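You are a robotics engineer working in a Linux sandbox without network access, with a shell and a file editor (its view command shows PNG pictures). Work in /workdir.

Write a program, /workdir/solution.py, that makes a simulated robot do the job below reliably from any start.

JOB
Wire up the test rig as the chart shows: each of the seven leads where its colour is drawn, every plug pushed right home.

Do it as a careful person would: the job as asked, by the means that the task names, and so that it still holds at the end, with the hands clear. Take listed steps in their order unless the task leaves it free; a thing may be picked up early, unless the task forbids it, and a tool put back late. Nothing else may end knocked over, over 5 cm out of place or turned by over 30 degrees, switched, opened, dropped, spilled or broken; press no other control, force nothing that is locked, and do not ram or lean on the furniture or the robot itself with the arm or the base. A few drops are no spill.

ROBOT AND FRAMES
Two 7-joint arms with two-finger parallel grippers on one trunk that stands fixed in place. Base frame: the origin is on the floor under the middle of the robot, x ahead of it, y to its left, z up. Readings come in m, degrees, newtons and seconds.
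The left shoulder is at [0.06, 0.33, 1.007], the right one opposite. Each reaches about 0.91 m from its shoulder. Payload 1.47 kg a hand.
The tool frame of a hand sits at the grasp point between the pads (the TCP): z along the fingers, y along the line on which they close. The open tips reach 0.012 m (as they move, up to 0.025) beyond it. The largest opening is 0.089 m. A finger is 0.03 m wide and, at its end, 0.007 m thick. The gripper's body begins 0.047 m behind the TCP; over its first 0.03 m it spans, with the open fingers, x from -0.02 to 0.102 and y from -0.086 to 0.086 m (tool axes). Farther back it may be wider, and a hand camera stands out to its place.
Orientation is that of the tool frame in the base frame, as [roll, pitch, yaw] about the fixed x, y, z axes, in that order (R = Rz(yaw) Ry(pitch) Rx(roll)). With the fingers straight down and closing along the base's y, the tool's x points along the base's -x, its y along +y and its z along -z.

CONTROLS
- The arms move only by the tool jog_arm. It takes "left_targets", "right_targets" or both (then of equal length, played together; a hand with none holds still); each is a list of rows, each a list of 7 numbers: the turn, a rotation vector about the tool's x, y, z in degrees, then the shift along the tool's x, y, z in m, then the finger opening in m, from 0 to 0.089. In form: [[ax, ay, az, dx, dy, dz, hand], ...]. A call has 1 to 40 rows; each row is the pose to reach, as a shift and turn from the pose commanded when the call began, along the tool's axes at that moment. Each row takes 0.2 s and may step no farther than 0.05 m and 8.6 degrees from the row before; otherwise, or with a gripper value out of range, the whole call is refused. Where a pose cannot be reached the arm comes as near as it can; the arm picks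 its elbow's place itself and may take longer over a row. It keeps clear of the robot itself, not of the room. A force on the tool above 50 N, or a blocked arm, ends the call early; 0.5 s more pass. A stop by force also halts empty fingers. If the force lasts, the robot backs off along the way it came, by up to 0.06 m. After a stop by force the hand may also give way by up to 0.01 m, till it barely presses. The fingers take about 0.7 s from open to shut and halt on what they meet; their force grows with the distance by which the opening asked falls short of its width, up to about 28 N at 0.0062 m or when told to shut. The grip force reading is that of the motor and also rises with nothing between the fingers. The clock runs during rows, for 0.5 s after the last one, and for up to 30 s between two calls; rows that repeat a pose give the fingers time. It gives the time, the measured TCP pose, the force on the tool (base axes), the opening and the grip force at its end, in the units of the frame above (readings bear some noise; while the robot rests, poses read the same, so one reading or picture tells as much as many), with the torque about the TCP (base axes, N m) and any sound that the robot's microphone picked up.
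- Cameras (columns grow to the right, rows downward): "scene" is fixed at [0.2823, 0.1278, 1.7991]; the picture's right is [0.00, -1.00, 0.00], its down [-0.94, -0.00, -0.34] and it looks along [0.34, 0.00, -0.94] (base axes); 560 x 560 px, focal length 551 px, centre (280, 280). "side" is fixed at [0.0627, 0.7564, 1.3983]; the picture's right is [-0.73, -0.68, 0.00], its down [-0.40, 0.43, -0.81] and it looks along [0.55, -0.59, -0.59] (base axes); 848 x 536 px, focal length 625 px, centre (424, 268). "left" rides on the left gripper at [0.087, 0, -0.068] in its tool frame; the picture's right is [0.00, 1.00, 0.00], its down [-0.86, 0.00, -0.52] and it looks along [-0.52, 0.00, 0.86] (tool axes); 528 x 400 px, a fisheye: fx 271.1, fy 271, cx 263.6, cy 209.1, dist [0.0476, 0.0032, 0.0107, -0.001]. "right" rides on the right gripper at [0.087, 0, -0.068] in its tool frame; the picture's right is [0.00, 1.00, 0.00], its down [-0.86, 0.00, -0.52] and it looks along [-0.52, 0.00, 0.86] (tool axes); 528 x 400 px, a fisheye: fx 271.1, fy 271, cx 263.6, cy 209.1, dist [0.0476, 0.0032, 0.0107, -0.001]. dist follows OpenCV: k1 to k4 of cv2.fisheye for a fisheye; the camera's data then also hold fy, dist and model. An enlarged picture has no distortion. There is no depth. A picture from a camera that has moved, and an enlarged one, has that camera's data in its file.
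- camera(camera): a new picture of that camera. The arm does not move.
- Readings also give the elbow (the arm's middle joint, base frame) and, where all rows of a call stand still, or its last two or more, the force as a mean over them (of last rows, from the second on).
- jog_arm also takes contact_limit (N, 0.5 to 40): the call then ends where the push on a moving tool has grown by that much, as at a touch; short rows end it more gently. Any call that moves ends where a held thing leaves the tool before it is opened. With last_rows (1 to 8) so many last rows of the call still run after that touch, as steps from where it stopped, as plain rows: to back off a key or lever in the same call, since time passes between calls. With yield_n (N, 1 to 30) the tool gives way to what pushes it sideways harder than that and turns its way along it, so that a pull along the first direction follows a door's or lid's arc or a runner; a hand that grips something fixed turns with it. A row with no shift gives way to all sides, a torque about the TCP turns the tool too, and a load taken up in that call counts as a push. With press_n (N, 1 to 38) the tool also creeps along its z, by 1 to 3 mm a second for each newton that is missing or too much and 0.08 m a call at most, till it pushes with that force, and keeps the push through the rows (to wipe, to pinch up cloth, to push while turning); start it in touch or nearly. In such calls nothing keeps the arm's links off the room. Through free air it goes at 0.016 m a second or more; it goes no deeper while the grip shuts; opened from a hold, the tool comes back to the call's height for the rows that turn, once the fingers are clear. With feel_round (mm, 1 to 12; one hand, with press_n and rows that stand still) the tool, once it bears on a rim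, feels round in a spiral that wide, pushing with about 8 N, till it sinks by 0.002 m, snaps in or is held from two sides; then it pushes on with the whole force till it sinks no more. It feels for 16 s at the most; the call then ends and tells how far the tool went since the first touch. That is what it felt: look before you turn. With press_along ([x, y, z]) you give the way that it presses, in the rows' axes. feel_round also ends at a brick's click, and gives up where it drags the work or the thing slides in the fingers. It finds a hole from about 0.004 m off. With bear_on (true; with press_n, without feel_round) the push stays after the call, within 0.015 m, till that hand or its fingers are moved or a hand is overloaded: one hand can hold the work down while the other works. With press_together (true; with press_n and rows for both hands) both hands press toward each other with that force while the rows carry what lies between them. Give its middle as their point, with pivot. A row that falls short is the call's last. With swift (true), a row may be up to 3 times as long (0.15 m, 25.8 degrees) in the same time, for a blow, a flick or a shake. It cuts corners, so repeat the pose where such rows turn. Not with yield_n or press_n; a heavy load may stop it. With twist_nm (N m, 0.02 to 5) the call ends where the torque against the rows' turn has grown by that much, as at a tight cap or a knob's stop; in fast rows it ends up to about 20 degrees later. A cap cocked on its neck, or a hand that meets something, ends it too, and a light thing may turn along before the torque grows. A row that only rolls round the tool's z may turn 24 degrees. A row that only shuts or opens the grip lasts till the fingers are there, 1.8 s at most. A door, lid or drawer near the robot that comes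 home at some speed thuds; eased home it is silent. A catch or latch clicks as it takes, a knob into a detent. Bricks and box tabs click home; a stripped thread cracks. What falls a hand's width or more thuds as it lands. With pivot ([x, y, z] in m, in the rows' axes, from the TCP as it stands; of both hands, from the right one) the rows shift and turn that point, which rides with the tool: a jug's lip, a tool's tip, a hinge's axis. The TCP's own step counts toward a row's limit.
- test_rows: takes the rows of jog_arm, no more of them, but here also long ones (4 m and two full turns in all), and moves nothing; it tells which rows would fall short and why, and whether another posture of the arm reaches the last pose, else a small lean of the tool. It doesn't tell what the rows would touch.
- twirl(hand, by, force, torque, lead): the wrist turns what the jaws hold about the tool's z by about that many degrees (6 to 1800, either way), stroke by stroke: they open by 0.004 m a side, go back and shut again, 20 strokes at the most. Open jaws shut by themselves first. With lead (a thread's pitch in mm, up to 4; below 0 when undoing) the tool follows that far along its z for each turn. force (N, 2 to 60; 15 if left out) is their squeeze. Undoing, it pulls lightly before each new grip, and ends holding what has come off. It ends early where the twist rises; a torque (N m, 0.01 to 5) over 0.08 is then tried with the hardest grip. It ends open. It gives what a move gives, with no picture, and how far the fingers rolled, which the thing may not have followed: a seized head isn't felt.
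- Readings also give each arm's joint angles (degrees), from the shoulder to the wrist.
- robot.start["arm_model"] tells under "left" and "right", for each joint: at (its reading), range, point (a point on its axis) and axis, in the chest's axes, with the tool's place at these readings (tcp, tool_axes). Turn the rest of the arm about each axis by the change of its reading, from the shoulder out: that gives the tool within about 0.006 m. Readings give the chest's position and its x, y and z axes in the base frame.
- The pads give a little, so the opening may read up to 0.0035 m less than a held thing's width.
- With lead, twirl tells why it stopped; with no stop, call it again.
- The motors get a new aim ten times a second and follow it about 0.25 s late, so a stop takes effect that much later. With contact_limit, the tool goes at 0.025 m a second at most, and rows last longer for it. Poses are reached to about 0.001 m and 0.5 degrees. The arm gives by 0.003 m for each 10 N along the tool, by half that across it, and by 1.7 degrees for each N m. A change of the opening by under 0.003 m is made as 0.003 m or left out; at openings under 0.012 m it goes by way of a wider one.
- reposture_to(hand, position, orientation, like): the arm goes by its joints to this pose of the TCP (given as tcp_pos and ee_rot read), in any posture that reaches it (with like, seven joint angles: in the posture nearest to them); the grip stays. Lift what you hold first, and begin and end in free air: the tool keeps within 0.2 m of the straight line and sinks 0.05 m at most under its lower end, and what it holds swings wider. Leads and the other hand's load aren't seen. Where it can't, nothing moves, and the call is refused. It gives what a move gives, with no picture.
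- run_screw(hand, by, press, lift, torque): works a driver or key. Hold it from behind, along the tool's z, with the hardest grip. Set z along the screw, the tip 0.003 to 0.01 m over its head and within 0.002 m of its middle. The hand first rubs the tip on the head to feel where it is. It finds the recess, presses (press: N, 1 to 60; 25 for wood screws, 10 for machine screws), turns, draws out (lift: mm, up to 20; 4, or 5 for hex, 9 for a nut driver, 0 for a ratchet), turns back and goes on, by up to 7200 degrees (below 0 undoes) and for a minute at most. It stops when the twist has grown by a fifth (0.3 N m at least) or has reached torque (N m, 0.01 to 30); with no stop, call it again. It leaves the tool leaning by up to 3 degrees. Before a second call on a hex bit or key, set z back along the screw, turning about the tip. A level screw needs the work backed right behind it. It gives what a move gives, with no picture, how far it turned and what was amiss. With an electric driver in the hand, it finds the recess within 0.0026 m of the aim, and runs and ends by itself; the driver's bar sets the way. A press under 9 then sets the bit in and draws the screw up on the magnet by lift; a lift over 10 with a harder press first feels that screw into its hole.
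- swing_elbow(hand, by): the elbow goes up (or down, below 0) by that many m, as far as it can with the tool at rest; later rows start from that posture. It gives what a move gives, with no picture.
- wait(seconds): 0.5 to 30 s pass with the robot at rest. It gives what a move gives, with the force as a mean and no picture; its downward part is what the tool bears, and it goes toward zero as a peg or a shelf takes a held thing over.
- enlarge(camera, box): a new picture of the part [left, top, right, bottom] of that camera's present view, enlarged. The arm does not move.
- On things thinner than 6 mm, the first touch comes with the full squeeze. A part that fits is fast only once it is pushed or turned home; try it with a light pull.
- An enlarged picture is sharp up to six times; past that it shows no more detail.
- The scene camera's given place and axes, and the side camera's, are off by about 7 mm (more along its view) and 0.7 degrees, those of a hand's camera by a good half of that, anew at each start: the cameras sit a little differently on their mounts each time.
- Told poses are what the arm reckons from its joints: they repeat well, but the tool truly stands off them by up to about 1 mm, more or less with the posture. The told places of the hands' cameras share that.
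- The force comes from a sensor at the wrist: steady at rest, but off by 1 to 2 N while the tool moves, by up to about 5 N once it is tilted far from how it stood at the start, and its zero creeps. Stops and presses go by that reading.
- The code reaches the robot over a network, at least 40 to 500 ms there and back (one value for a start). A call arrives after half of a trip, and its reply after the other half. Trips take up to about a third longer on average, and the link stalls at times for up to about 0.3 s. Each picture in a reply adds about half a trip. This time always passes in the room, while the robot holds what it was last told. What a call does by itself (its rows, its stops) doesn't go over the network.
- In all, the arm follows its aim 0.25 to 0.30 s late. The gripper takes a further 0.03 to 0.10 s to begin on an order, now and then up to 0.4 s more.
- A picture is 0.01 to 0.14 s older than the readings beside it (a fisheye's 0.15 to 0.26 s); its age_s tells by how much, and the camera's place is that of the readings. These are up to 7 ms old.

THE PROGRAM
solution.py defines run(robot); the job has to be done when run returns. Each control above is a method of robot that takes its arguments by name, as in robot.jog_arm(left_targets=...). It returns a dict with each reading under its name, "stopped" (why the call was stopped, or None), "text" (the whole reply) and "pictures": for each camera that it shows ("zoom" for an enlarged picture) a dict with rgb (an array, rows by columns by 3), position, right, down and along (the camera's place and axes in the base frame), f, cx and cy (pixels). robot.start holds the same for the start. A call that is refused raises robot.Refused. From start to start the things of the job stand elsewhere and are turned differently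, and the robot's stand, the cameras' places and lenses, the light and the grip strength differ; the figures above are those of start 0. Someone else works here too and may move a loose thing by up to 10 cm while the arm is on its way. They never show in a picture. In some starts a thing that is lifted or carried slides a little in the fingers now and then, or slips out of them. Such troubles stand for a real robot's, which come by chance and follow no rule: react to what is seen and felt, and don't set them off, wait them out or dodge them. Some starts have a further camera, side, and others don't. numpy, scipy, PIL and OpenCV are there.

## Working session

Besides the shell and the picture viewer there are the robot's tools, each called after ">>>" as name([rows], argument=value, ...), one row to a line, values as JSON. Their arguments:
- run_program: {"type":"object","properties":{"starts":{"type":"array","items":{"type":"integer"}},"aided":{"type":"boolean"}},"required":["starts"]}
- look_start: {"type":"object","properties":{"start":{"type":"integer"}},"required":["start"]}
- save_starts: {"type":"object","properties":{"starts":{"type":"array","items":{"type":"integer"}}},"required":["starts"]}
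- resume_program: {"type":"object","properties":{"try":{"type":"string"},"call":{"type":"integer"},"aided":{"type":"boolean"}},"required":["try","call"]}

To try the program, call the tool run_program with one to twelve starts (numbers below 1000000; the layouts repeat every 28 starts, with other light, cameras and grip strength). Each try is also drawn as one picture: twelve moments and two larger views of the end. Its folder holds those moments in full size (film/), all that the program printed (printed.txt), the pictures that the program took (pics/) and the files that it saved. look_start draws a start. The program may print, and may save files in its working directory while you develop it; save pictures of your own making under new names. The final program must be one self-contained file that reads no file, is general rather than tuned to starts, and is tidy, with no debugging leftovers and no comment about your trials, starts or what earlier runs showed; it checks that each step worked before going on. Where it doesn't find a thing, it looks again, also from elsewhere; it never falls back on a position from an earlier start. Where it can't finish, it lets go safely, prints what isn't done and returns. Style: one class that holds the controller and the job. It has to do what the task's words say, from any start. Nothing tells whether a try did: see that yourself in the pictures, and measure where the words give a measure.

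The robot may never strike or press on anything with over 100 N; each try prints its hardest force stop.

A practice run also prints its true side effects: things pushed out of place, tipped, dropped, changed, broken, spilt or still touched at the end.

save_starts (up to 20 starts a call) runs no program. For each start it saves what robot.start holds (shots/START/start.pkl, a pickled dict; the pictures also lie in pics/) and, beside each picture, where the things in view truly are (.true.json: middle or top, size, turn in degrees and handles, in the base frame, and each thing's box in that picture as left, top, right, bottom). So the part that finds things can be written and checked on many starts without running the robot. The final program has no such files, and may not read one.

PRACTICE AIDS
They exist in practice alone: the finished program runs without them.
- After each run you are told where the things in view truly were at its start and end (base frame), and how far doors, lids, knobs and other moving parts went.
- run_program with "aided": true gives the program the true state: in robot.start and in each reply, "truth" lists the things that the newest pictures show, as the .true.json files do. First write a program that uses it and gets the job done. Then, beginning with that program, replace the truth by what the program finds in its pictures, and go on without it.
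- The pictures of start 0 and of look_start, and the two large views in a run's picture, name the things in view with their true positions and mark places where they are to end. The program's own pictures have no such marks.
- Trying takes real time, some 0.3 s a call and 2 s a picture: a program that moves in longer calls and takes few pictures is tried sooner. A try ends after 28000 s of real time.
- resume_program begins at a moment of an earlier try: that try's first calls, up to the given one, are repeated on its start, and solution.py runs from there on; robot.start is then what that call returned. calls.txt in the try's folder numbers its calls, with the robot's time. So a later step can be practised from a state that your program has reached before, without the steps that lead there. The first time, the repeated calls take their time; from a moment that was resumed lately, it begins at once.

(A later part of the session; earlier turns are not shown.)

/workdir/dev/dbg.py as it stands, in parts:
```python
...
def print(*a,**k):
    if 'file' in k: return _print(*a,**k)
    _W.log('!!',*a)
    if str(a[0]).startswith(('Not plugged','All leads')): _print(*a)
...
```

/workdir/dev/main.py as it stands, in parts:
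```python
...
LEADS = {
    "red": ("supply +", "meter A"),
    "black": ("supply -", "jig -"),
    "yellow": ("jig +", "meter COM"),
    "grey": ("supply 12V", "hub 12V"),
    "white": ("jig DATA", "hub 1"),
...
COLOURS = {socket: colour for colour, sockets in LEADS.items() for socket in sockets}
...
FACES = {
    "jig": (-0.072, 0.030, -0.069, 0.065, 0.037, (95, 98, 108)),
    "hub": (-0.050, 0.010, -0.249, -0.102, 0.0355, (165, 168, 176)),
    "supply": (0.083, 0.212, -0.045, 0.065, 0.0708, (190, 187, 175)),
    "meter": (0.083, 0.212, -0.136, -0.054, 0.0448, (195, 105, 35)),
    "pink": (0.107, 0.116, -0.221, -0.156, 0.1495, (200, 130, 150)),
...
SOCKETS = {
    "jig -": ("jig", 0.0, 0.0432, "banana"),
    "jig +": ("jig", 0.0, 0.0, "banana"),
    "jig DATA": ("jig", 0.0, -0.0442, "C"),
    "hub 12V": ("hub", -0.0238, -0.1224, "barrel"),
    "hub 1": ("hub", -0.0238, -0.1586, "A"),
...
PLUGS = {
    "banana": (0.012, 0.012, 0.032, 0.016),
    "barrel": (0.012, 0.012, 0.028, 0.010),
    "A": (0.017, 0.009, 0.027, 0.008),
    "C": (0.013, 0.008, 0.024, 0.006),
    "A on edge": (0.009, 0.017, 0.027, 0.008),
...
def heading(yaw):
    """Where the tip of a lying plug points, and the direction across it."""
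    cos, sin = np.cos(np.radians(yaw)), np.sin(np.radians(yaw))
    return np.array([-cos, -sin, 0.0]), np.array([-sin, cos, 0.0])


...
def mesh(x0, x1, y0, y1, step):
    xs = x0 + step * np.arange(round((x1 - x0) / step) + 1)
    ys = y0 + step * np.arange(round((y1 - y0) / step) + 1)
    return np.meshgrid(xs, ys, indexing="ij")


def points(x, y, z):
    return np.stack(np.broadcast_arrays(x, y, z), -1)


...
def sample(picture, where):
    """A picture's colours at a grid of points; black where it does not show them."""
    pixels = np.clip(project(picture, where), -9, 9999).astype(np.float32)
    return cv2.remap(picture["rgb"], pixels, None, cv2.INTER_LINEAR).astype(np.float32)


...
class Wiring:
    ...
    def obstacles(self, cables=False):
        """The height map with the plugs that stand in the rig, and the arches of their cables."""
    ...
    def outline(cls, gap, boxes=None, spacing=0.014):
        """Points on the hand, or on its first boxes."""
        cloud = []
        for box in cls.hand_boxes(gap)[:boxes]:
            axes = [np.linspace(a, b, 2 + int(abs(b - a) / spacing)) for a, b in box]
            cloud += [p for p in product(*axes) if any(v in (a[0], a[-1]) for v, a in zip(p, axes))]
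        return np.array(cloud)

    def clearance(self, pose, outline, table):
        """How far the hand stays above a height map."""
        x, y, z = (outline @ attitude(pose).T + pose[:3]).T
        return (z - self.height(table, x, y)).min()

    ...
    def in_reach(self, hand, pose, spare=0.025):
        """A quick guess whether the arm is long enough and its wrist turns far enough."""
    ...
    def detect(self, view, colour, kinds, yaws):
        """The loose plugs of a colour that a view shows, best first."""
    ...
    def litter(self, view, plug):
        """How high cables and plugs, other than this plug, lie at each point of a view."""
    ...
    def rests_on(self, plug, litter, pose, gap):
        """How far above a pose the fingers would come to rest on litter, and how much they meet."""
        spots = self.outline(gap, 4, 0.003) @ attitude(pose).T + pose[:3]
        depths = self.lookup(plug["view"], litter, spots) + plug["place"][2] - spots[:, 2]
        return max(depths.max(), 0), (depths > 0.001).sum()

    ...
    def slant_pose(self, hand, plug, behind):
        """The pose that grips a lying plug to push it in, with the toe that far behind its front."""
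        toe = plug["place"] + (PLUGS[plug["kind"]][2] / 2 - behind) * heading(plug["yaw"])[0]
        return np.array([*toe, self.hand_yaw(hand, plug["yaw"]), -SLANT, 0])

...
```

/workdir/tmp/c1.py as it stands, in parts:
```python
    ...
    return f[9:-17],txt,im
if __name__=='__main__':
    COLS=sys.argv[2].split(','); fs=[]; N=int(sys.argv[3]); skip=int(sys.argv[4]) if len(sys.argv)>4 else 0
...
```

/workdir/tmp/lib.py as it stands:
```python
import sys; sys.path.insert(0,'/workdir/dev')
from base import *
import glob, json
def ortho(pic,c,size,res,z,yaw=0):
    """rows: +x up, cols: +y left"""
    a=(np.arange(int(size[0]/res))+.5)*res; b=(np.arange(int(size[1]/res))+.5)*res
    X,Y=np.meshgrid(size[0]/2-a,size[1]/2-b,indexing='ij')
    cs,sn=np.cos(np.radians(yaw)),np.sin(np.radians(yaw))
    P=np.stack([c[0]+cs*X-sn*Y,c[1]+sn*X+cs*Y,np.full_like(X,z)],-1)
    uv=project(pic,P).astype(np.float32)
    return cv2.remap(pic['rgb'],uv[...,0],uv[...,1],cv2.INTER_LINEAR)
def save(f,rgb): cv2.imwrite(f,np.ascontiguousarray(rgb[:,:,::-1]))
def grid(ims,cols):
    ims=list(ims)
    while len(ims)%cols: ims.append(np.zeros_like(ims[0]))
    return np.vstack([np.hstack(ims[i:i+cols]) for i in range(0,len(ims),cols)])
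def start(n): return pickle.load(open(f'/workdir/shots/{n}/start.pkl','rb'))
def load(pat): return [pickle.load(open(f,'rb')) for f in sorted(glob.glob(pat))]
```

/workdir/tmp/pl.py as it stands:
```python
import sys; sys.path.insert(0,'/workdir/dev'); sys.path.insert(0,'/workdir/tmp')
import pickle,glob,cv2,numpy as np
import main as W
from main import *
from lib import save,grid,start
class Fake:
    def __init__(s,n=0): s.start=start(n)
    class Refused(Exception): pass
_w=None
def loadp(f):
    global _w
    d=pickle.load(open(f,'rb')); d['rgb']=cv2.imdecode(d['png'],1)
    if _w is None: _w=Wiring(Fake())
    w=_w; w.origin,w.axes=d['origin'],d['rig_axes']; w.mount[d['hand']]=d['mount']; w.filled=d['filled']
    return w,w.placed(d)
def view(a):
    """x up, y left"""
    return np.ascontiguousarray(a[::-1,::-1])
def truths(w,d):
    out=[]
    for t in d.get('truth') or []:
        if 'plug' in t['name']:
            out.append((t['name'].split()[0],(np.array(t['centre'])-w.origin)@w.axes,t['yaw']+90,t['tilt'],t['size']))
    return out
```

View /workdir/tmp/m.png

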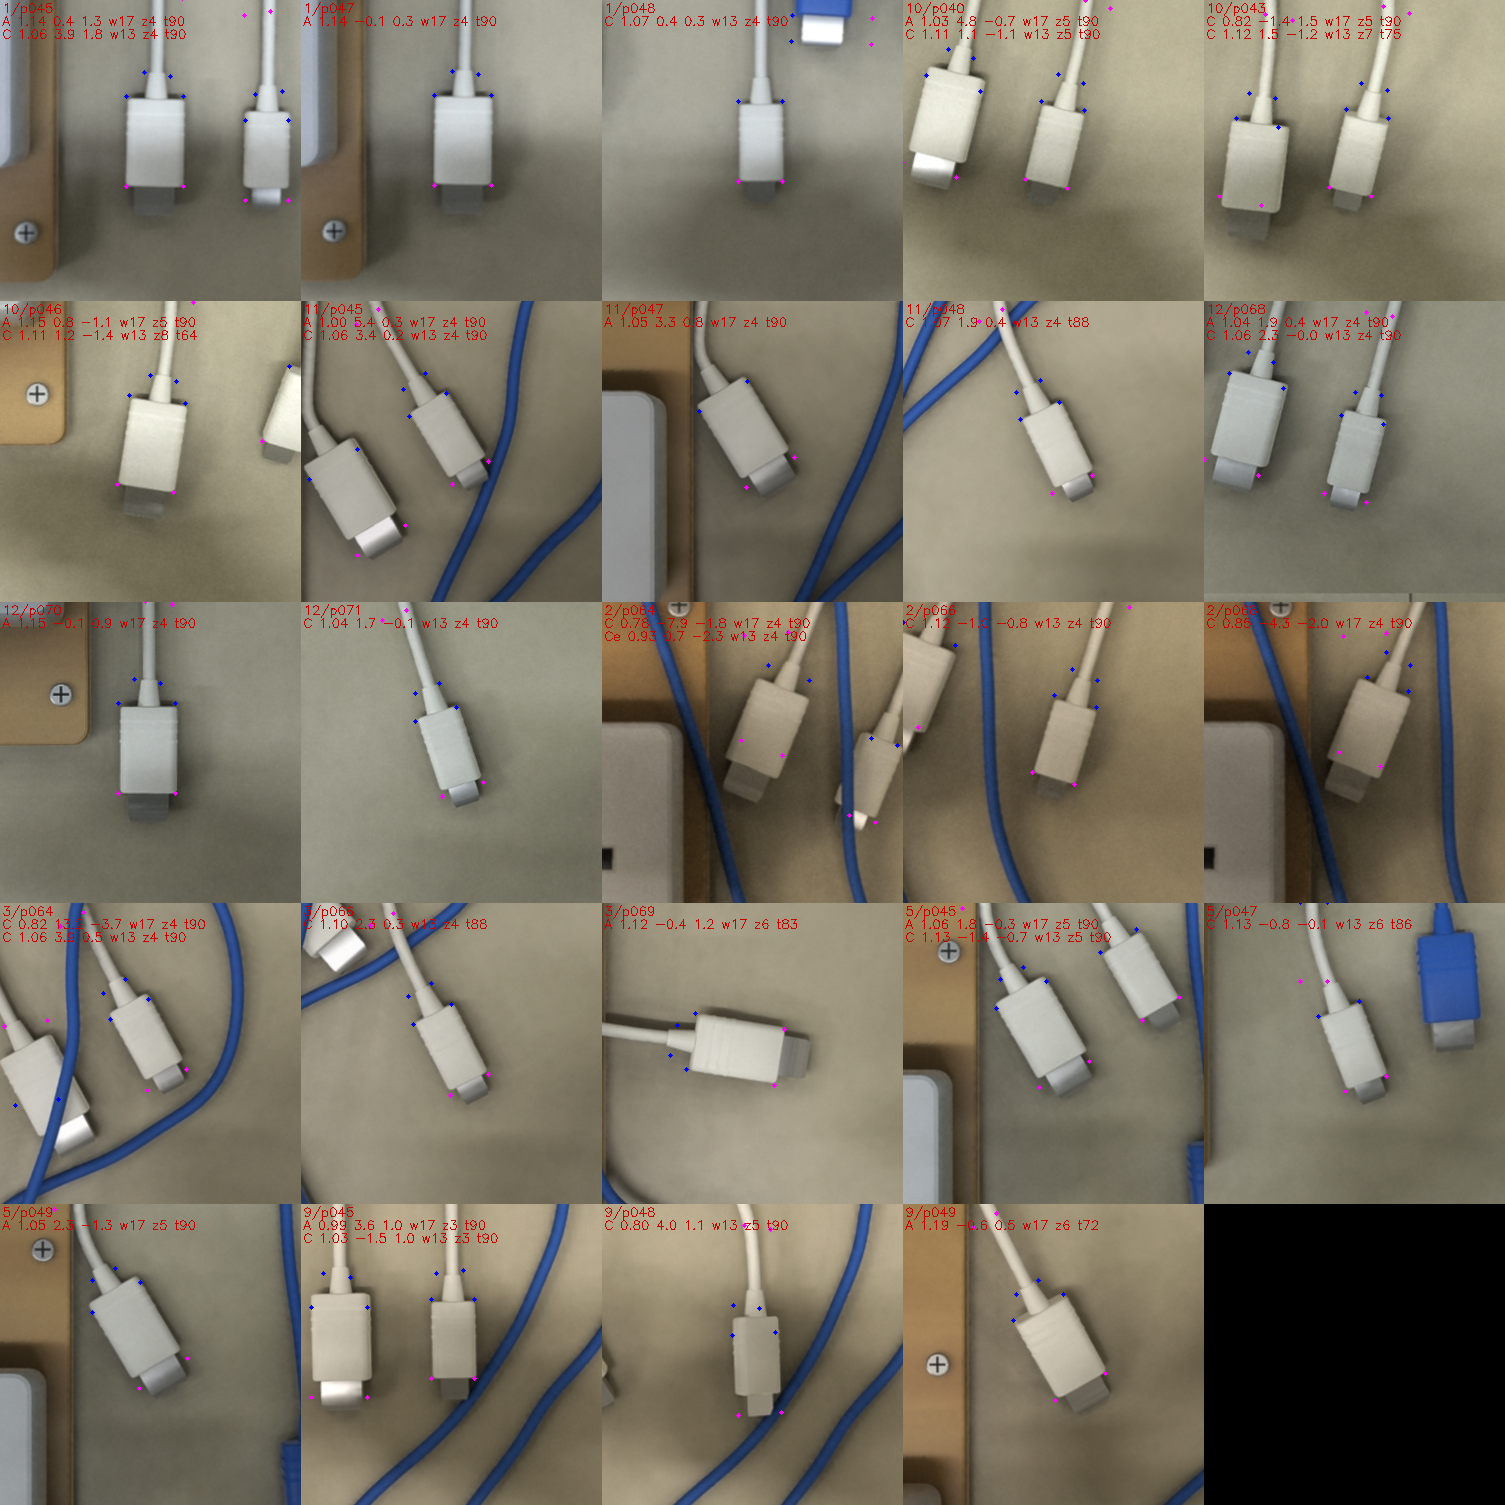

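```bash
cd /workdir && cat > tmp/c2.py <<'EOF'
"""c2.py 'run:socket' ... : close looks in sequence, with why take refuses"""
import sys
from pl import *
from multiprocessing import Pool
def one(f):
    w,p=loadp(f); colour,socket=p['job']; hand=p['hand']
    kinds={SOCKETS[n][3] for n in LEADS[colour] if n not in p['filled']}
    shapes=[s for s in PLUGS if s.split()[0] in kinds]
    raw=pickle.load(open(f,'rb')); raw['rgb']=p['rgb']; view=w.view(raw,p['about'],0.08,0.0005)
    found=[q for q in w.detect(view,colour,shapes,range(0,360,4)) if np.linalg.norm(q['place']-p['about'])<0.05]
    R=0.075; s=0.0005
    x,y=mesh(-R,R,-R,R,s); im=sample(p,points(-x,-y,0.008)+p['about']*[1,1,0]).astype(np.uint8)[:,:,::-1].copy()
    px=lambda q:(int((R-(q[1]-p['about'][1]))/s),int((R-(q[0]-p['about'][0]))/s))
    txt=[f[14:-17]]
    for q in found[:1]:
        W_,T_,L,_=PLUGS[q['kind']]; fw,sw=heading(q['yaw'])
        for a,b in ((1,1),(1,-1),(-1,-1),(-1,1)): cv2.circle(im,px(q['place']+a*L/2*fw+b*W_/2*sw),2,(255,0,255) if a>0 else (255,255,0),-1)
        sl=w.slant_pose(hand,q,0.028); gap=PLUGS[SOCKETS[socket][3]][0]+0.01; lit=w.litter(view,q)
        txt.append(f"{q['kind']} {q['score']:.2f} {q['place'][0]*1e3:.0f},{q['place'][1]*1e3:.0f} {q['yaw']}")
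        txt.append(f"reach {int(w.in_reach(hand,sl))} clear {w.clearance(sl,w.outline(gap),w.obstacles())*1e3:.0f} lit {max(w.rests_on(q,lit,sl,o)[0] for o in (gap-0.006,gap+0.002))*1e3:.0f}")
        for t in truths(w,p):
            if np.linalg.norm(t[1]-q['place'])<0.018: txt.append(f"z{t[1][2]*1e3:.0f} tilt {t[3]}")
    for i,t in enumerate(txt): cv2.putText(im,t,(2,12+13*i),0,0.42,(0,0,220),1)
    return im
if __name__=='__main__':
    fs=[]
    for a in sys.argv[1:]:
        d,S,*n=a.split(':'); l=[f for f in sorted(glob.glob(f'/workdir/runs/{d}/p*_look_closely.pkl')) if pickle.load(open(f,'rb'))['job'][1]==S]
        fs+=[f[9:] for f in l[:int(n[0]) if n else 10]]
    with Pool(2) as P: ims=P.map(one,fs[:25])
    while len(ims)%5: ims.append(ims[0]*0)
    cv2.imwrite('/workdir/tmp/m.png',np.vstack([np.hstack(ims[i:i+5]) for i in range(0,len(ims),5)]))
EOF
python tmp/c2.py '035_start3:jig -' '035_start9:jig -' '035_start5:jig -' '035_start3:hub 12V:5' '035_start2:jig -:2'
```

```text
(no output)
```

View /workdir/tmp/m.png

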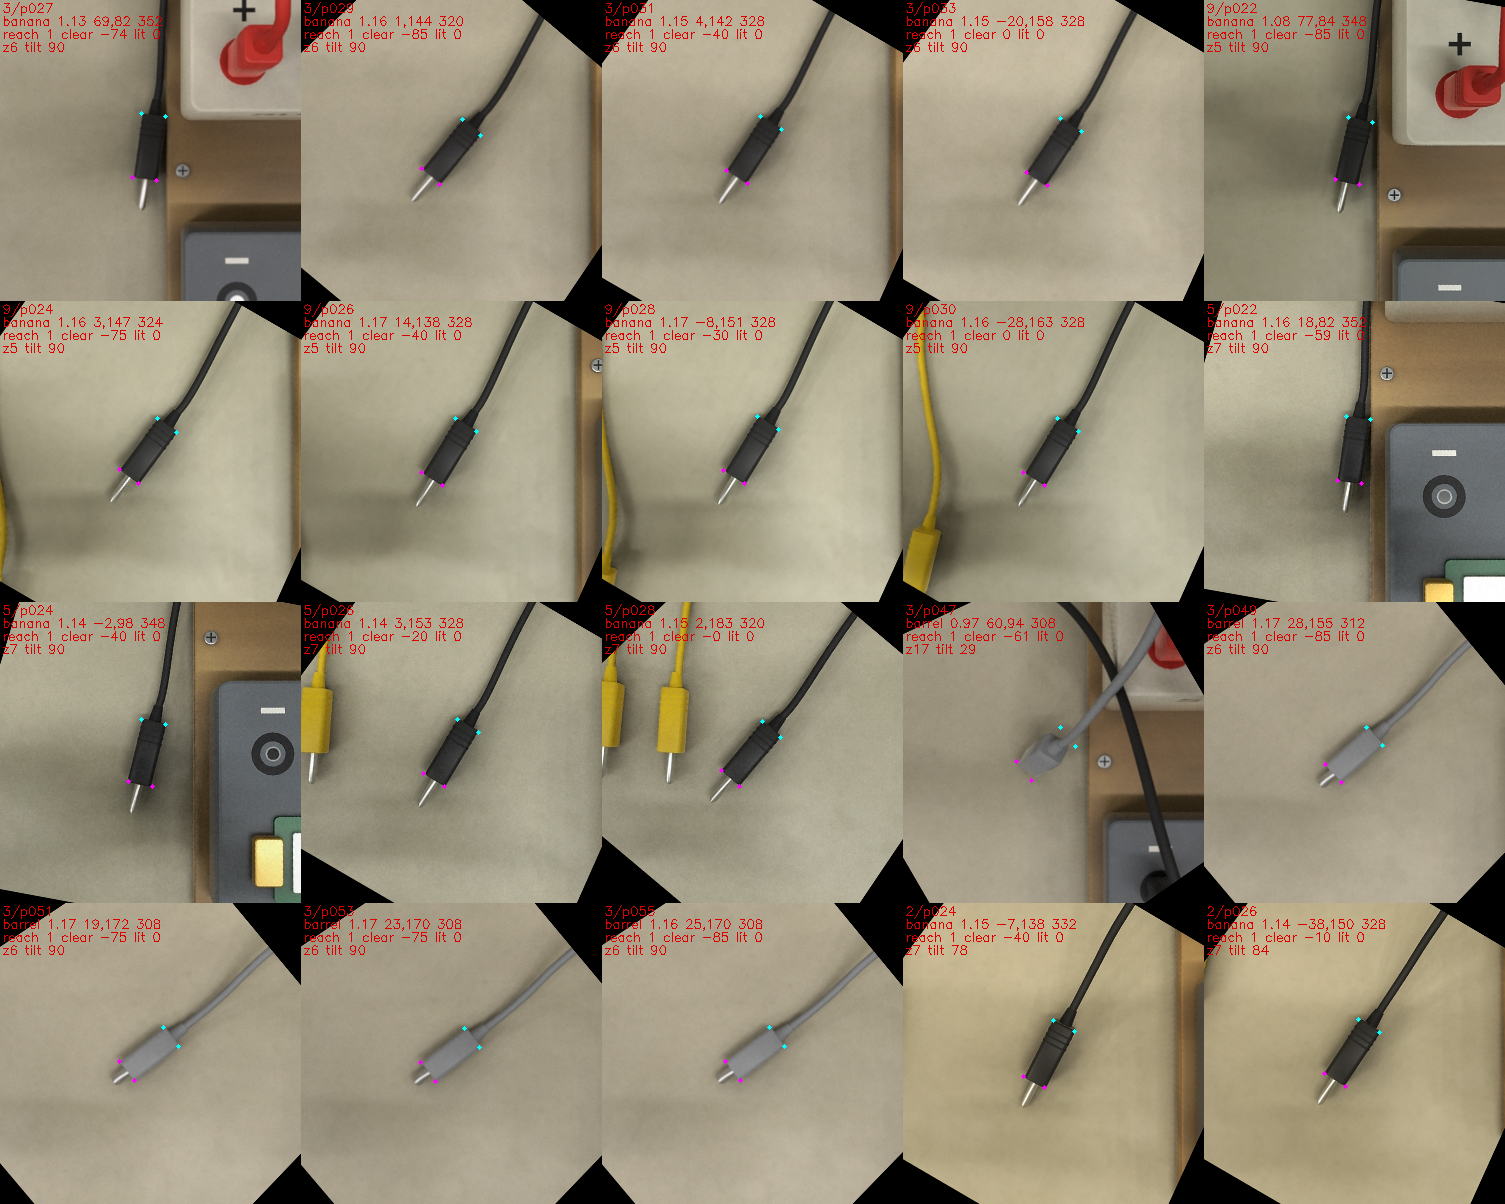

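```bash
cd /workdir && cat > tmp/zs.py <<'EOF'
"""zs.py run : when the true height of a filled socket's plug changes"""
import sys
from pl import *
HOME={'jig':{'banana':45,'C':45},'hub':{'barrel':44,'A':44},'supply':{'banana':79,'barrel':80},'meter':{'banana':53},'pink':{'C':158},'purple':{'C':158}}
for d in sys.argv[1:]:
    last={}; out=[]
    for f in sorted(glob.glob(d+'/p*.pkl')):
        p=pickle.load(open(f,'rb'))
        for S in p['filled']:
            face,x,y,kind=SOCKETS[S]
            for t in p['truth'] or []:
                if t['name']==COLOURS[S]+' plug':
                    c=(np.array(t['centre'])-p['origin'])@p['rig_axes']
                    if np.hypot(c[0]-x,c[1]-y)<0.006 and c[2]<FACES[face][4]+0.04:
                        dz=round(t['centre'][2]*1e3-750-HOME[face][kind]); dz=0 if abs(dz)<=1 else dz
                        if dz!=last.get(S,0): out.append(f"{S} {dz:+d} at {f[-30:].split('/')[-1][:4]} ({p['job'][1]})")
                        last[S]=dz
    print(d[5:],'; '.join(out))
EOF
python tmp/zs.py runs/035_start*; grep -h -E 'PUSH supply -' runs/035_start{2,12}/log.txt | cut -c1-250;  grep -h -E 'PUSH supply \+' runs/035_start{11,2}/log.txt | cut -c1-250; grep -h -E 'PUSH jig \+' runs/035_start12/log.txt | cut -c1-250; grep -h 'heard' runs/035_start*/log.txt | sed -E 's/.*heard/heard/' | cut -c1-50| sort | uniq -c
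```

```text
035_start1 
035_start10 
035_start11 supply + +2 at p015 (meter A); supply + +3 at p035 (jig +)
035_start12 supply - +3 at p023 (jig -); supply - +4 at p025 (jig -); supply - +8 at p029 (jig -); jig + +2 at p064 (hub 12V)
035_start2 supply - +3 at p023 (jig -); supply - +8 at p029 (jig -); supply - +9 at p037 (jig -)
035_start3 
035_start5 
035_start9 
  PUSH supply - OK (-1.8,0.1)3.0:4 3.7:6 7.5:6 8.1:8 8.5:10 8.9:12 9.7:14 10.2:17 11.9:17 11.9:21 13.4:22* | 11.2:4 11.1:6 11.0:10 10.9:12 11.1:16 | miss [-3.   0.5]
  PUSH supply - FAIL (-1.7,-1.0)3.6:4 4.3:6 7.2:4 8.3:6 9.1:9 9.4:10 9.9:13 10.0:15 10.1:17 10.1:21 10.0:22 | miss [-1.4 -0.2]
  PUSH supply - OK (-0.7,-0.8)0.0:0 0.7:2 2.1:3 3.8:4 7.5:3 7.8:5 8.0:7 8.4:9 9.2:12 9.6:14 9.9:16 11.4:17 12.0:19 12.3:22* | 9.9:3 9.9:5 9.8:8 9.6:10 9.9:14 | miss [-1.4 -1.1]
  PUSH supply + OK (-0.3,-0.7)2.3:4 6.5:2 6.6:6 7.1:7 8.2:10 8.8:13 9.1:15 11.2:15 11.3:19 11.4:22 | 8.2:5 8.3:8 8.3:11 8.4:13 | miss [-1.8 -0.5]
  PUSH supply + FAIL (-0.2,-0.3)-0.4:7 (-2.3,0.7)3.6:3 4.3:4 5.1:6 9.1:4 9.7:7 10.0:9 10.9:12 11.3:13 11.5:15 13.5:16 13.5:19 13.6:22 | 12.2:3 12.2:6 12.1:8 12.1:12 12.1:14 12.3:16 12.4:19 12.5:21 12.5:24 | miss [0. 0.]
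  PUSH supply + OK (-1.8,0.5)4.0:3 4.9:5 5.3:6 9.3:3 9.7:6 10.3:8 10.6:10 11.1:13 15.4:12* 15.3:13 15.4:15 | 12.1:4 12.0:5 12.0:8 11.9:11 11.8:14 | miss [-2.9  0.5]
  PUSH jig + OK (-1.8,-0.4)-0.7:8 (-3.2,-0.6)-0.5:9 (0.5,-0.4)3.2:3 4.3:5 7.5:3 8.7:7 8.6:10 8.9:14 9.4:16 10.4:18 11.4:20 15.2:18* | 10.3:5 10.3:8 10.2:10 10.2:15 | miss [-1.5 -0.3]
      3 heard: pop
      2 heard: snap stopped in row 3 (left hand): the forc
      1 heard: thud, thud
```

```bash
cd /workdir && ls runs/035_start12/film | head -20; python - <<'EOF'
import sys; sys.path.insert(0,'tmp')
from pl import *
ims=[]
for s,job in ((12,'supply -'),(2,'supply -'),(11,'meter A'),(5,'supply -'),(12,'supply 12V'),(3,'supply 12V'),(1,'hub 12V'),(9,'hub 12V')):
    for f in sorted(glob.glob(f'runs/035_start{s}/p*_find_plugs.pkl')):
        if pickle.load(open(f,'rb'))['job'][1]==job: break
    w,p=loadp(f); x,y=mesh(-0.12,0.24,-0.16,0.2,0.001)
    im=view(sample(p,points(x,y,0.06)).astype(np.uint8))[:,:,::-1].copy(); cv2.putText(im,f'{s} {job}',(3,14),0,0.5,(0,255,0),1); ims.append(im)
cv2.imwrite('tmp/m.png',np.vstack([np.hstack(ims[:4]),np.hstack(ims[4:])]))
EOF
```

```text
00_0s.png
01_54s.png
02_92s.png
03_149s.png
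04_206s.png
05_320s.png
06_441s.png
07_640s.png
08_752s.png
09_926s.png
10_1087s.png
11_1325s.png
```

```bash
cd /workdir && wc -l dev/main.py dev/dbg.py && sed -n 1,420p dev/main.py
```

```text
 1170 dev/main.py
  114 dev/dbg.py
 1284 total
"""Wires up the test rig: each plug is found, gripped at a slant and pushed home in its socket.

Everything is planned in the rig's frame: its origin lies on the table under the jig's + socket,
x points away from the robot, y to its left and z up. A pose of a hand is [x, y, z, yaw, lean,
roll] in m and degrees. Its point is the toe, the corner of the fingertips on the camera's side.
At yaw 0 the camera is on the side away from the robot, and a positive lean tips the fingers away
from the robot. A lying plug has the yaw of the hand that grips it with the camera over its cable.
"""
from collections import Counter
from functools import lru_cache
from itertools import product

import cv2
import numpy as np
from scipy import ndimage
from scipy.optimize import least_squares
from scipy.spatial.transform import Rotation

# The chart: each lead's colour and its sockets.
LEADS = {
    "red": ("supply +", "meter A"),
    "black": ("supply -", "jig -"),
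    "yellow": ("jig +", "meter COM"),
    "grey": ("supply 12V", "hub 12V"),
    "white": ("jig DATA", "hub 1"),
    "green": ("purple phone", "hub 2"),
    "blue": ("pink phone", "hub 3"),
}
COLOURS = {socket: colour for colour, sockets in LEADS.items() for socket in sockets}
# What each hand fills. A cable arches away from the robot, so a socket comes after those behind it.
ORDER = {
    "left": ("supply +", "meter A", "supply -", "jig -", "supply 12V", "jig +", "meter COM", "hub 12V"),
    "right": ("jig DATA", "hub 1", "purple phone", "hub 2", "pink phone", "hub 3"),
}
# Faces that carry sockets: x from, x to, y from, y to, height, colour.
FACES = {
    "jig": (-0.072, 0.030, -0.069, 0.065, 0.037, (95, 98, 108)),
    "hub": (-0.050, 0.010, -0.249, -0.102, 0.0355, (165, 168, 176)),
    "supply": (0.083, 0.212, -0.045, 0.065, 0.0708, (190, 187, 175)),
    "meter": (0.083, 0.212, -0.136, -0.054, 0.0448, (195, 105, 35)),
    "pink": (0.107, 0.116, -0.221, -0.156, 0.1495, (200, 130, 150)),
    "purple": (0.180, 0.189, -0.241, -0.176, 0.1497, (100, 65, 150)),
}
# Sockets: face, x, y, kind of plug.
SOCKETS = {
    "jig -": ("jig", 0.0, 0.0432, "banana"),
    "jig +": ("jig", 0.0, 0.0, "banana"),
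    "jig DATA": ("jig", 0.0, -0.0442, "C"),
    "hub 12V": ("hub", -0.0238, -0.1224, "barrel"),
    "hub 1": ("hub", -0.0238, -0.1586, "A"),
    "hub 2": ("hub", -0.0238, -0.1936, "A"),
    "hub 3": ("hub", -0.0238, -0.2288, "A"),
    "supply +": ("supply", 0.1005, 0.0463, "banana"),
    "supply -": ("supply", 0.1005, 0.0111, "banana"),
    "supply 12V": ("supply", 0.1005, -0.0240, "barrel"),
    "meter A": ("meter", 0.1005, -0.0752, "banana"),
    "meter COM": ("meter", 0.1005, -0.1134, "banana"),
    "pink phone": ("pink", 0.1116, -0.1885, "C"),
    "purple phone": ("purple", 0.1848, -0.2085, "C"),
}
RED_RINGS = ("jig +", "supply +", "meter A")
# The table, and the rest of the rig (board, circuit, knobs, phone stands), as x, x, y, y, height.
TABLE = (-0.149, 0.5, -0.9, 0.408, 0.0)
FITTINGS = [
    (-0.083, 0.218, -0.258, 0.071, 0.010),
    (-0.064, -0.024, -0.058, 0.056, 0.045),
    (0.135, 0.167, -0.030, 0.052, 0.090),
    (0.135, 0.165, -0.110, -0.080, 0.060),
    (0.097, 0.126, -0.228, -0.149, 0.052),
    (0.170, 0.199, -0.248, -0.169, 0.052),
]
# The room that belongs to the neighbouring work places.
NEIGHBOURS = [
    (-0.11, 0.5, -0.9, -0.607, 0.05),
    (0.13, 0.5, -0.9, -0.607, 0.28),
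    (-0.02, 0.5, 0.42, 0.7, 0.04),
]
# Plugs as they lie: width, height and length of the body, and length of the metal tip.
PLUGS = {
    "banana": (0.012, 0.012, 0.032, 0.016),
    "barrel": (0.012, 0.012, 0.028, 0.010),
    "A": (0.017, 0.009, 0.027, 0.008),
    "C": (0.013, 0.008, 0.024, 0.006),
    "A on edge": (0.009, 0.017, 0.027, 0.008),
    "C on edge": (0.008, 0.013, 0.024, 0.006),
}
# The width and height of their metal tips.
TIPS = {"banana": (0.004, 0.004), "barrel": (0.0055, 0.0055), "A": (0.012, 0.0045), "C": (0.0083, 0.0026)}
# Colours against the table's, as logarithms of red over green and of blue over green.
TINTS = {"red": (1.12, 0.0), "yellow": (0.12, -1.21), "green": (-0.84, -0.49), "blue": (-0.57, 0.75)}
SIDE = {"left": 1, "right": -1}
OTHER = {"left": "right", "right": "left"}
TABLE_HEIGHT = 0.75
MIDDLE = -0.095  # of the rig, in y
CELL = 0.002
OPEN = 0.089
SLANT = 30.0  # of the fingers from upright, when they grip a lying plug to push it in
TOE = np.array([0.015, 0.0, 0.025])  # in the tool frame
CAMERA = np.array([0.087, 0.0, -0.068])
CAMERA_AXES = np.array([[0.0, 1.0, 0.0], [-0.856, 0.0, -0.517], [-0.517, 0.0, 0.856]])
UP = np.array([0.0, 0.0, 1.0])


def heading(yaw):
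    """Where the tip of a lying plug points, and the direction across it."""
    cos, sin = np.cos(np.radians(yaw)), np.sin(np.radians(yaw))
    return np.array([-cos, -sin, 0.0]), np.array([-sin, cos, 0.0])


def attitude(pose):
    turn = Rotation.from_euler("ZXY", [pose[3], pose[5], -pose[4]], degrees=True)
    return turn.as_matrix() * [1, -1, -1]


def raised(pose, by):
    return pose + np.array([0, 0, by, 0, 0, 0])


def wrapped(angle):
    return (angle + 180) % 360 - 180


def mesh(x0, x1, y0, y1, step):
    xs = x0 + step * np.arange(round((x1 - x0) / step) + 1)
    ys = y0 + step * np.arange(round((y1 - y0) / step) + 1)
    return np.meshgrid(xs, ys, indexing="ij")


def points(x, y, z):
    return np.stack(np.broadcast_arrays(x, y, z), -1)


def project(picture, where):
    """Pixels at which a picture shows points."""
    seen = (np.asarray(where) - picture["position"]) @ picture["axes"].T
    if picture.get("model") == "fisheye":
        radius = np.maximum(np.hypot(seen[..., 0], seen[..., 1]), 1e-9)
        angle = np.arctan2(radius, seen[..., 2])
        scale = angle * np.polyval([*picture["dist"][::-1], 1], angle ** 2) / radius
    else:
        scale = 1 / np.maximum(seen[..., 2], 1e-6)
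    focal = picture["f"], picture.get("fy", picture["f"])
    return seen[..., :2] * scale[..., None] * focal + (picture["cx"], picture["cy"])


def sample(picture, where):
    """A picture's colours at a grid of points; black where it does not show them."""
    pixels = np.clip(project(picture, where), -9, 9999).astype(np.float32)
    return cv2.remap(picture["rgb"], pixels, None, cv2.INTER_LINEAR).astype(np.float32)


def shades(rgb):
    """Brightness, red over green and blue over green, as logarithms."""
    logs = np.log(rgb + 6)
    return points(logs.mean(-1), logs[..., 0] - logs[..., 1], logs[..., 2] - logs[..., 1])


def ramp(value, low, high):
    return np.clip((value - low) / (high - low), 0, 1)


class Wiring:
    """The controller of both arms, and the job."""

    def __init__(self, robot):
        self.robot = robot
        self.state = dict(robot.start)
        self.lens = {hand: robot.start["pictures"][hand] for hand in SIDE}
        self.joints = {hand: np.array(robot.start["arm_model"][hand]["point"]) for hand in SIDE}
        self.origin, self.axes = np.array([0.55, 0.13, TABLE_HEIGHT]), np.eye(3)
        self.mount = {hand: np.zeros(6) for hand in SIDE}
        self.gap = {hand: OPEN for hand in SIDE}
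        self.sockets = {name: np.array([x, y, FACES[face][4]])
                        for name, (face, x, y, _) in SOCKETS.items()}
        self.filled = {}  # socket: the pose in which a hand grips the plug that stands in it
        self.misses = {hand: [np.zeros(2)] for hand in SIDE}  # how far beside its aim each hole was
        self.snapped = False
        self.yaw = {hand: -180.0 * side for hand, side in SIDE.items()}
        self.map_room()

    # ---------------------------------------------------------------- the room

    def map_room(self):
        """Height maps of what a plug can lie on, and of what a hand has to stay above."""
        x, y = self.cells = mesh(-0.4, 0.5, -0.9, 0.7, CELL)

        def heights(boxes):
            return np.max([np.where((x >= x0) & (x <= x1) & (y >= y0) & (y <= y1), top, -0.5)
                           for x0, x1, y0, y1, top, *_ in boxes], axis=0)

        self.ground = heights([TABLE, *FITTINGS, *FACES.values()])
        chart = np.where((y > -0.2) & (x > 0.195), np.minimum((x - 0.195) * 1.8, 0.27), -0.5)
        solid = np.max([self.ground, heights(NEIGHBOURS), chart], axis=0)
        self.solid = ndimage.maximum_filter(solid, 3)

    def height(self, table, x, y):
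        rows = np.clip(np.rint((x + 0.4) / CELL).astype(int), 0, table.shape[0] - 1)
        columns = np.clip(np.rint((y + 0.9) / CELL).astype(int), 0, table.shape[1] - 1)
        return table[rows, columns]

    def obstacles(self, cables=False):
        """The height map with the plugs that stand in the rig, and the arches of their cables."""
        x, y = self.cells
        table = self.solid
        for name in self.filled:
            place = self.sockets[name]
            distance = np.hypot(x - place[0], y - place[1])
            above = np.minimum(0.08, 0.11 - distance) if cables else np.where(distance < 0.011, 0.045, -1)
            table = np.maximum(table, place[2] + above)
        return table

    @staticmethod
    def hand_boxes(gap):
        """The hand as boxes along the tool's axes, from its toe; the fingers come first."""
        half = gap / 2
        boxes = np.reshape([(-0.015, 0.015, half, half + 0.007, -0.045, 0.025),
                            (-0.010, 0.010, half + 0.007, half + 0.014, -0.045, 0.017),
                            (-0.010, 0.010, 0.03, 0.053 + 0.75 * half, -0.065, -0.028),
                            (-0.030, 0.030, 0.0, 0.054, -0.100, -0.047),
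                            (-0.038, 0.038, 0.0, 0.054, -0.160, -0.100),
                            (-0.058, -0.030, 0.0, 0.020, -0.122, -0.080),
                            (0.074, 0.102, 0.0, 0.014, -0.095, -0.061),
                            (-0.050, 0.050, 0.0, 0.050, -0.290, -0.170)], (-1, 3, 2))
        return [box * [[1], [side], [1]] - TOE[:, None] for box in boxes for side in (1, -1)]

    @classmethod
    @lru_cache
    def outline(cls, gap, boxes=None, spacing=0.014):
        """Points on the hand, or on its first boxes."""
        cloud = []
        for box in cls.hand_boxes(gap)[:boxes]:
            axes = [np.linspace(a, b, 2 + int(abs(b - a) / spacing)) for a, b in box]
            cloud += [p for p in product(*axes) if any(v in (a[0], a[-1]) for v, a in zip(p, axes))]
        return np.array(cloud)

    def clearance(self, pose, outline, table):
        """How far the hand stays above a height map."""
        x, y, z = (outline @ attitude(pose).T + pose[:3]).T
        return (z - self.height(table, x, y)).min()

    # ---------------------------------------------------------------- moving

    def call(self, name, **arguments):
        reply = getattr(self.robot, name)(**arguments)
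        self.state.update(reply)
        self.snapped |= "snap" in reply["text"]
        return reply

    def tool(self, pose):
        """The TCP and the tool's axes in the base frame."""
        axes = self.axes @ attitude(pose)
        return self.origin + self.axes @ pose[:3] - axes @ TOE, axes

    def pose(self, hand):
        """The pose that a hand reports."""
        axes = Rotation.from_euler("xyz", self.state[hand + "_ee_rot"], degrees=True).as_matrix()
        toe = (np.array(self.state[hand + "_tcp_pos"]) + axes @ TOE - self.origin) @ self.axes
        turn = Rotation.from_matrix(self.axes.T @ axes * [1, -1, -1])
        yaw, roll, pitch = turn.as_euler("ZXY", degrees=True)
        return np.array([*toe, self.yaw[hand] + wrapped(yaw - self.yaw[hand]), -pitch, roll])

    def steps(self, hand, way, step, turn):
        poses = [self.pose(hand)]
        for pose in way:
            change = pose - poses[-1]
            count = max(np.linalg.norm(change[:3]) / step, np.linalg.norm(change[3:]) / turn)
            poses += list(np.linspace(poses[-1], pose, int(np.ceil(count - 1e-6)) + 1)[1:])
        return poses[1:] or poses

    def rows(self, hand, poses, gaps=None):
        place, axes = self.tool(self.pose(hand))
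        rows, last = [], np.zeros(3)
        for pose, gap in zip(poses, gaps or [self.gap[hand]] * len(poses)):
            there, turned = self.tool(pose)
            turn = Rotation.from_matrix(axes.T @ turned).as_rotvec(degrees=True)
            if np.linalg.norm(turn - last) > 180:
                turn = turn - 360 * turn / np.linalg.norm(turn)
            rows.append([float(v) for v in (*turn, *(there - place) @ axes, gap)])
            last = turn
        return {hand + "_targets": rows}

    def move(self, hand, *way, gap=None, step=0.04, **options):
        """Moves through poses; returns why it stopped short, or None."""
        if gap is not None:
            self.gap[hand] = gap
        poses = self.steps(hand, way, step, 7.0)
        while poses:
            part, poses = poses[:39], poses[39:]
            rows = self.rows(hand, part + part[-1:])
            self.yaw[hand] = (self.pose(hand)[3] + part[-1][3]) / 2
            stopped = self.call("jog_arm", **rows, **options)["stopped"]
            self.yaw[hand] = self.pose(hand)[3]
            if stopped:
                return stopped
        return None

    def go(self, hand, *way, **options):
        """A move through free air, which has to arrive."""
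        for part in (way, way[-1:]):
            stopped = self.move(hand, *part, **options)
            miss = self.pose(hand) - way[-1]
            if stopped:
                break
            if np.linalg.norm(miss[:3]) < 0.003 and np.linalg.norm(miss[3:]) < 2.5:
                return
        raise RuntimeError(f"the {hand} hand did not arrive ({stopped or 'out of reach'})")

    def fingers(self, hand, gap):
        """Opens or shuts the fingers where they are; returns the opening reached."""
        self.gap[hand] = gap = min(gap, OPEN)
        self.call("jog_arm", **{hand + "_targets": [[0, 0, 0, 0, 0, 0, gap]] * 2})
        return self.state[hand + "_finger_gap"]

    def in_reach(self, hand, pose, spare=0.025):
        """A quick guess whether the arm is long enough and its wrist turns far enough."""
        shoulder, _, _, elbow, wrist, _, flange = self.joints[hand]
        upper, fore = np.linalg.norm(elbow - shoulder), np.linalg.norm(wrist - elbow)
        offset = np.linalg.norm((flange - wrist)[:2])
        place, axes = self.tool(pose)
        way = place - 0.247 * axes[:, 2] - shoulder - self.state["chest position"]
        along = way @ axes[:, 2]
        span = np.hypot(along, np.linalg.norm(way - along * axes[:, 2]) - offset)
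        if not 0.12 < span < upper + fore - spare:
            return False
        swing = np.degrees(np.arccos((fore ** 2 + span ** 2 - upper ** 2) / (2 * fore * span)))
        turn = SIDE[hand] * (pose[3] - np.degrees(np.arctan2(way[1], way[0])))
        return -185 - 0.7 * swing < turn < 110

    def can_follow(self, hand, way):
        """Asks the robot whether the arm can follow these poses from where it is."""
        poses = self.steps(hand, way, 0.25, 40.0)[:40]
        try:
            reply = self.robot.test_rows(**self.rows(hand, poses))
        except self.robot.Refused:
            return False
        return "fall short" not in reply["text"]

    def route(self, hand, start, end, gap):
        """Poses that lead from one pose to another, within reach and high over what lies between."""
        table, outline = self.obstacles(cables=True), self.outline(gap)
        for lean in (-90, 0, 20, 40):
            tops = [np.array([*pose[:2], 0, pose[3], max(pose[4], lean), pose[5]]) for pose in (start, end)]
            needed = 0.045 - min(self.clearance(pose, outline, table) for pose in np.linspace(*tops, 15))
            tops[0][2], tops[1][2] = max(needed, start[2]), max(needed, end[2])
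            if all(self.in_reach(hand, pose, 0.015) for pose in np.linspace(*tops, 5)):
                break
        up, down = (raised(pose, min(top[2] - pose[2], 0.05)) for pose, top in zip((start, end), tops))
        return [up, *tops, down, end]

    def travel(self, hand, end, gap=OPEN):
        way = self.route(hand, self.pose(hand), end, max(gap, self.gap[hand]))
        if self.pose(hand)[2] < 0.05 and gap != self.gap[hand]:
            self.go(hand, way.pop(0))
        self.go(hand, *way, gap=gap)

    def station(self, ahead, aside, height, yaw, lean):
        """A pose that far ahead of the robot and that far to the left of the rig's middle."""
        return np.array([ahead - self.origin[0], MIDDLE + aside, height, yaw, lean, 0])

    def rest(self, hand):
        """Takes the arm aside, into a posture with the elbow out and far from the joints' ends."""
        side, here = SIDE[hand], self.pose(hand)
        pose = self.station(0.33, 0.47 * side - self.origin[1] - MIDDLE, 0.3, -90 * side, 0)
        if here[2] < 0.28:
            ways = [self.route(hand, here, pose, OPEN)]
            ways += [[here + [ahead, 0, rise, 0, lean, 0], np.array([*here[:2], 0.3, here[3], 0, 0])]
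                     for ahead, rise, lean in product((0, 0.04, -0.04), (0.08, 0.03), (0, -20, 20))]
            self.move(hand, *next((way for way in ways if self.can_follow(hand, way)), ways[0]))
        place, axes = self.tool(pose)
        self.call("reposture_to", hand=hand, position=place.tolist(),
                  orientation=Rotation.from_matrix(axes).as_euler("xyz", degrees=True).tolist(),
                  like=[-60, 30, 60, 120, -50, 60, -50])
        self.yaw[hand] = pose[3]

    def touch_down(self, hand, pose, lowest=-0.003):
        """Lowers the hand over a pose till it meets something; returns how far above it that is."""
        fast = np.arange(self.pose(hand)[2] - pose[2], 0.007, -0.004)[1:]
        heights = [*fast, *np.arange(0.007, lowest, -0.0015), lowest]
        self.move(hand, *[raised(pose, height) for height in heights], contact_limit=3)
        return self.pose(hand)[2] - pose[2]

    # ---------------------------------------------------------------- looking

    def photograph(self, hand, about=None, radius=None):
        """A picture from a hand's camera, enlarged round a point if one is given."""
        if about is None:
            picture = self.call("camera", camera=hand)["pictures"][hand]
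        else:
            pose = self.pose(hand)
            lens = dict(self.lens[hand], position=pose[:3] + attitude(pose) @ (CAMERA - TOE),
                        axes=CAMERA_AXES @ attitude(pose).T)
            size = np.array(lens["rgb"].shape[1::-1])
            half = min(lens["f"] * np.arctan(radius / np.linalg.norm(about - lens["position"])),
                       size[1] / 2)
            middle = np.clip(project(lens, about), half, size - half)
            box = [int(v) for v in (*middle - half, *middle + half)]
            picture = self.call("enlarge", camera=hand, box=box)["pictures"]["zoom"]
        return dict(picture, hand=hand, pose=self.pose(hand), gap=self.state[hand + "_finger_gap"])

    def placed(self, picture, mount=None):
        """A picture with its camera's true place and axes in the rig's frame."""
        mount = self.mount[picture["hand"]] if mount is None else mount
        axes = np.array([picture["right"], picture["down"], picture["along"]])
        position = (picture["position"] + mount[:3] @ axes - self.origin) @ self.axes
        axes = Rotation.from_rotvec(mount[3:]).as_matrix() @ axes @ self.axes
        return dict(picture, position=position, axes=axes)

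    def aim(self, hand, target, height, yaws, leans=(18, 8, -4, -16, -28)):
        """Brings the camera that high over a point's level, to see it past the fingers."""
        table, outline = self.obstacles(cables=True), self.outline(OPEN)
        ray = np.array([-np.sin(np.radians(20)), 0, np.cos(np.radians(20))])
        poses = []
        for lean, yaw, more in sorted(product(leans, yaws, (0, 0.05, 0.1)), key=lambda choice: (
                abs(choice[0] - leans[0]) + abs(choice[1] - yaws[0]) / 5 + 250 * choice[2])):
            pose = np.array([0, 0, 0, yaw, lean, 0.0])
            sight = attitude(pose) @ ray
            pose[:3] = target + sight * (height + more) / sight[2] - attitude(pose) @ (CAMERA - TOE)
            if self.in_reach(hand, pose) and self.clearance(pose, outline, table) > 0.015:
                poses.append(pose)
        for index, pose in enumerate(poses[:2] + poses[:12:2]):
```

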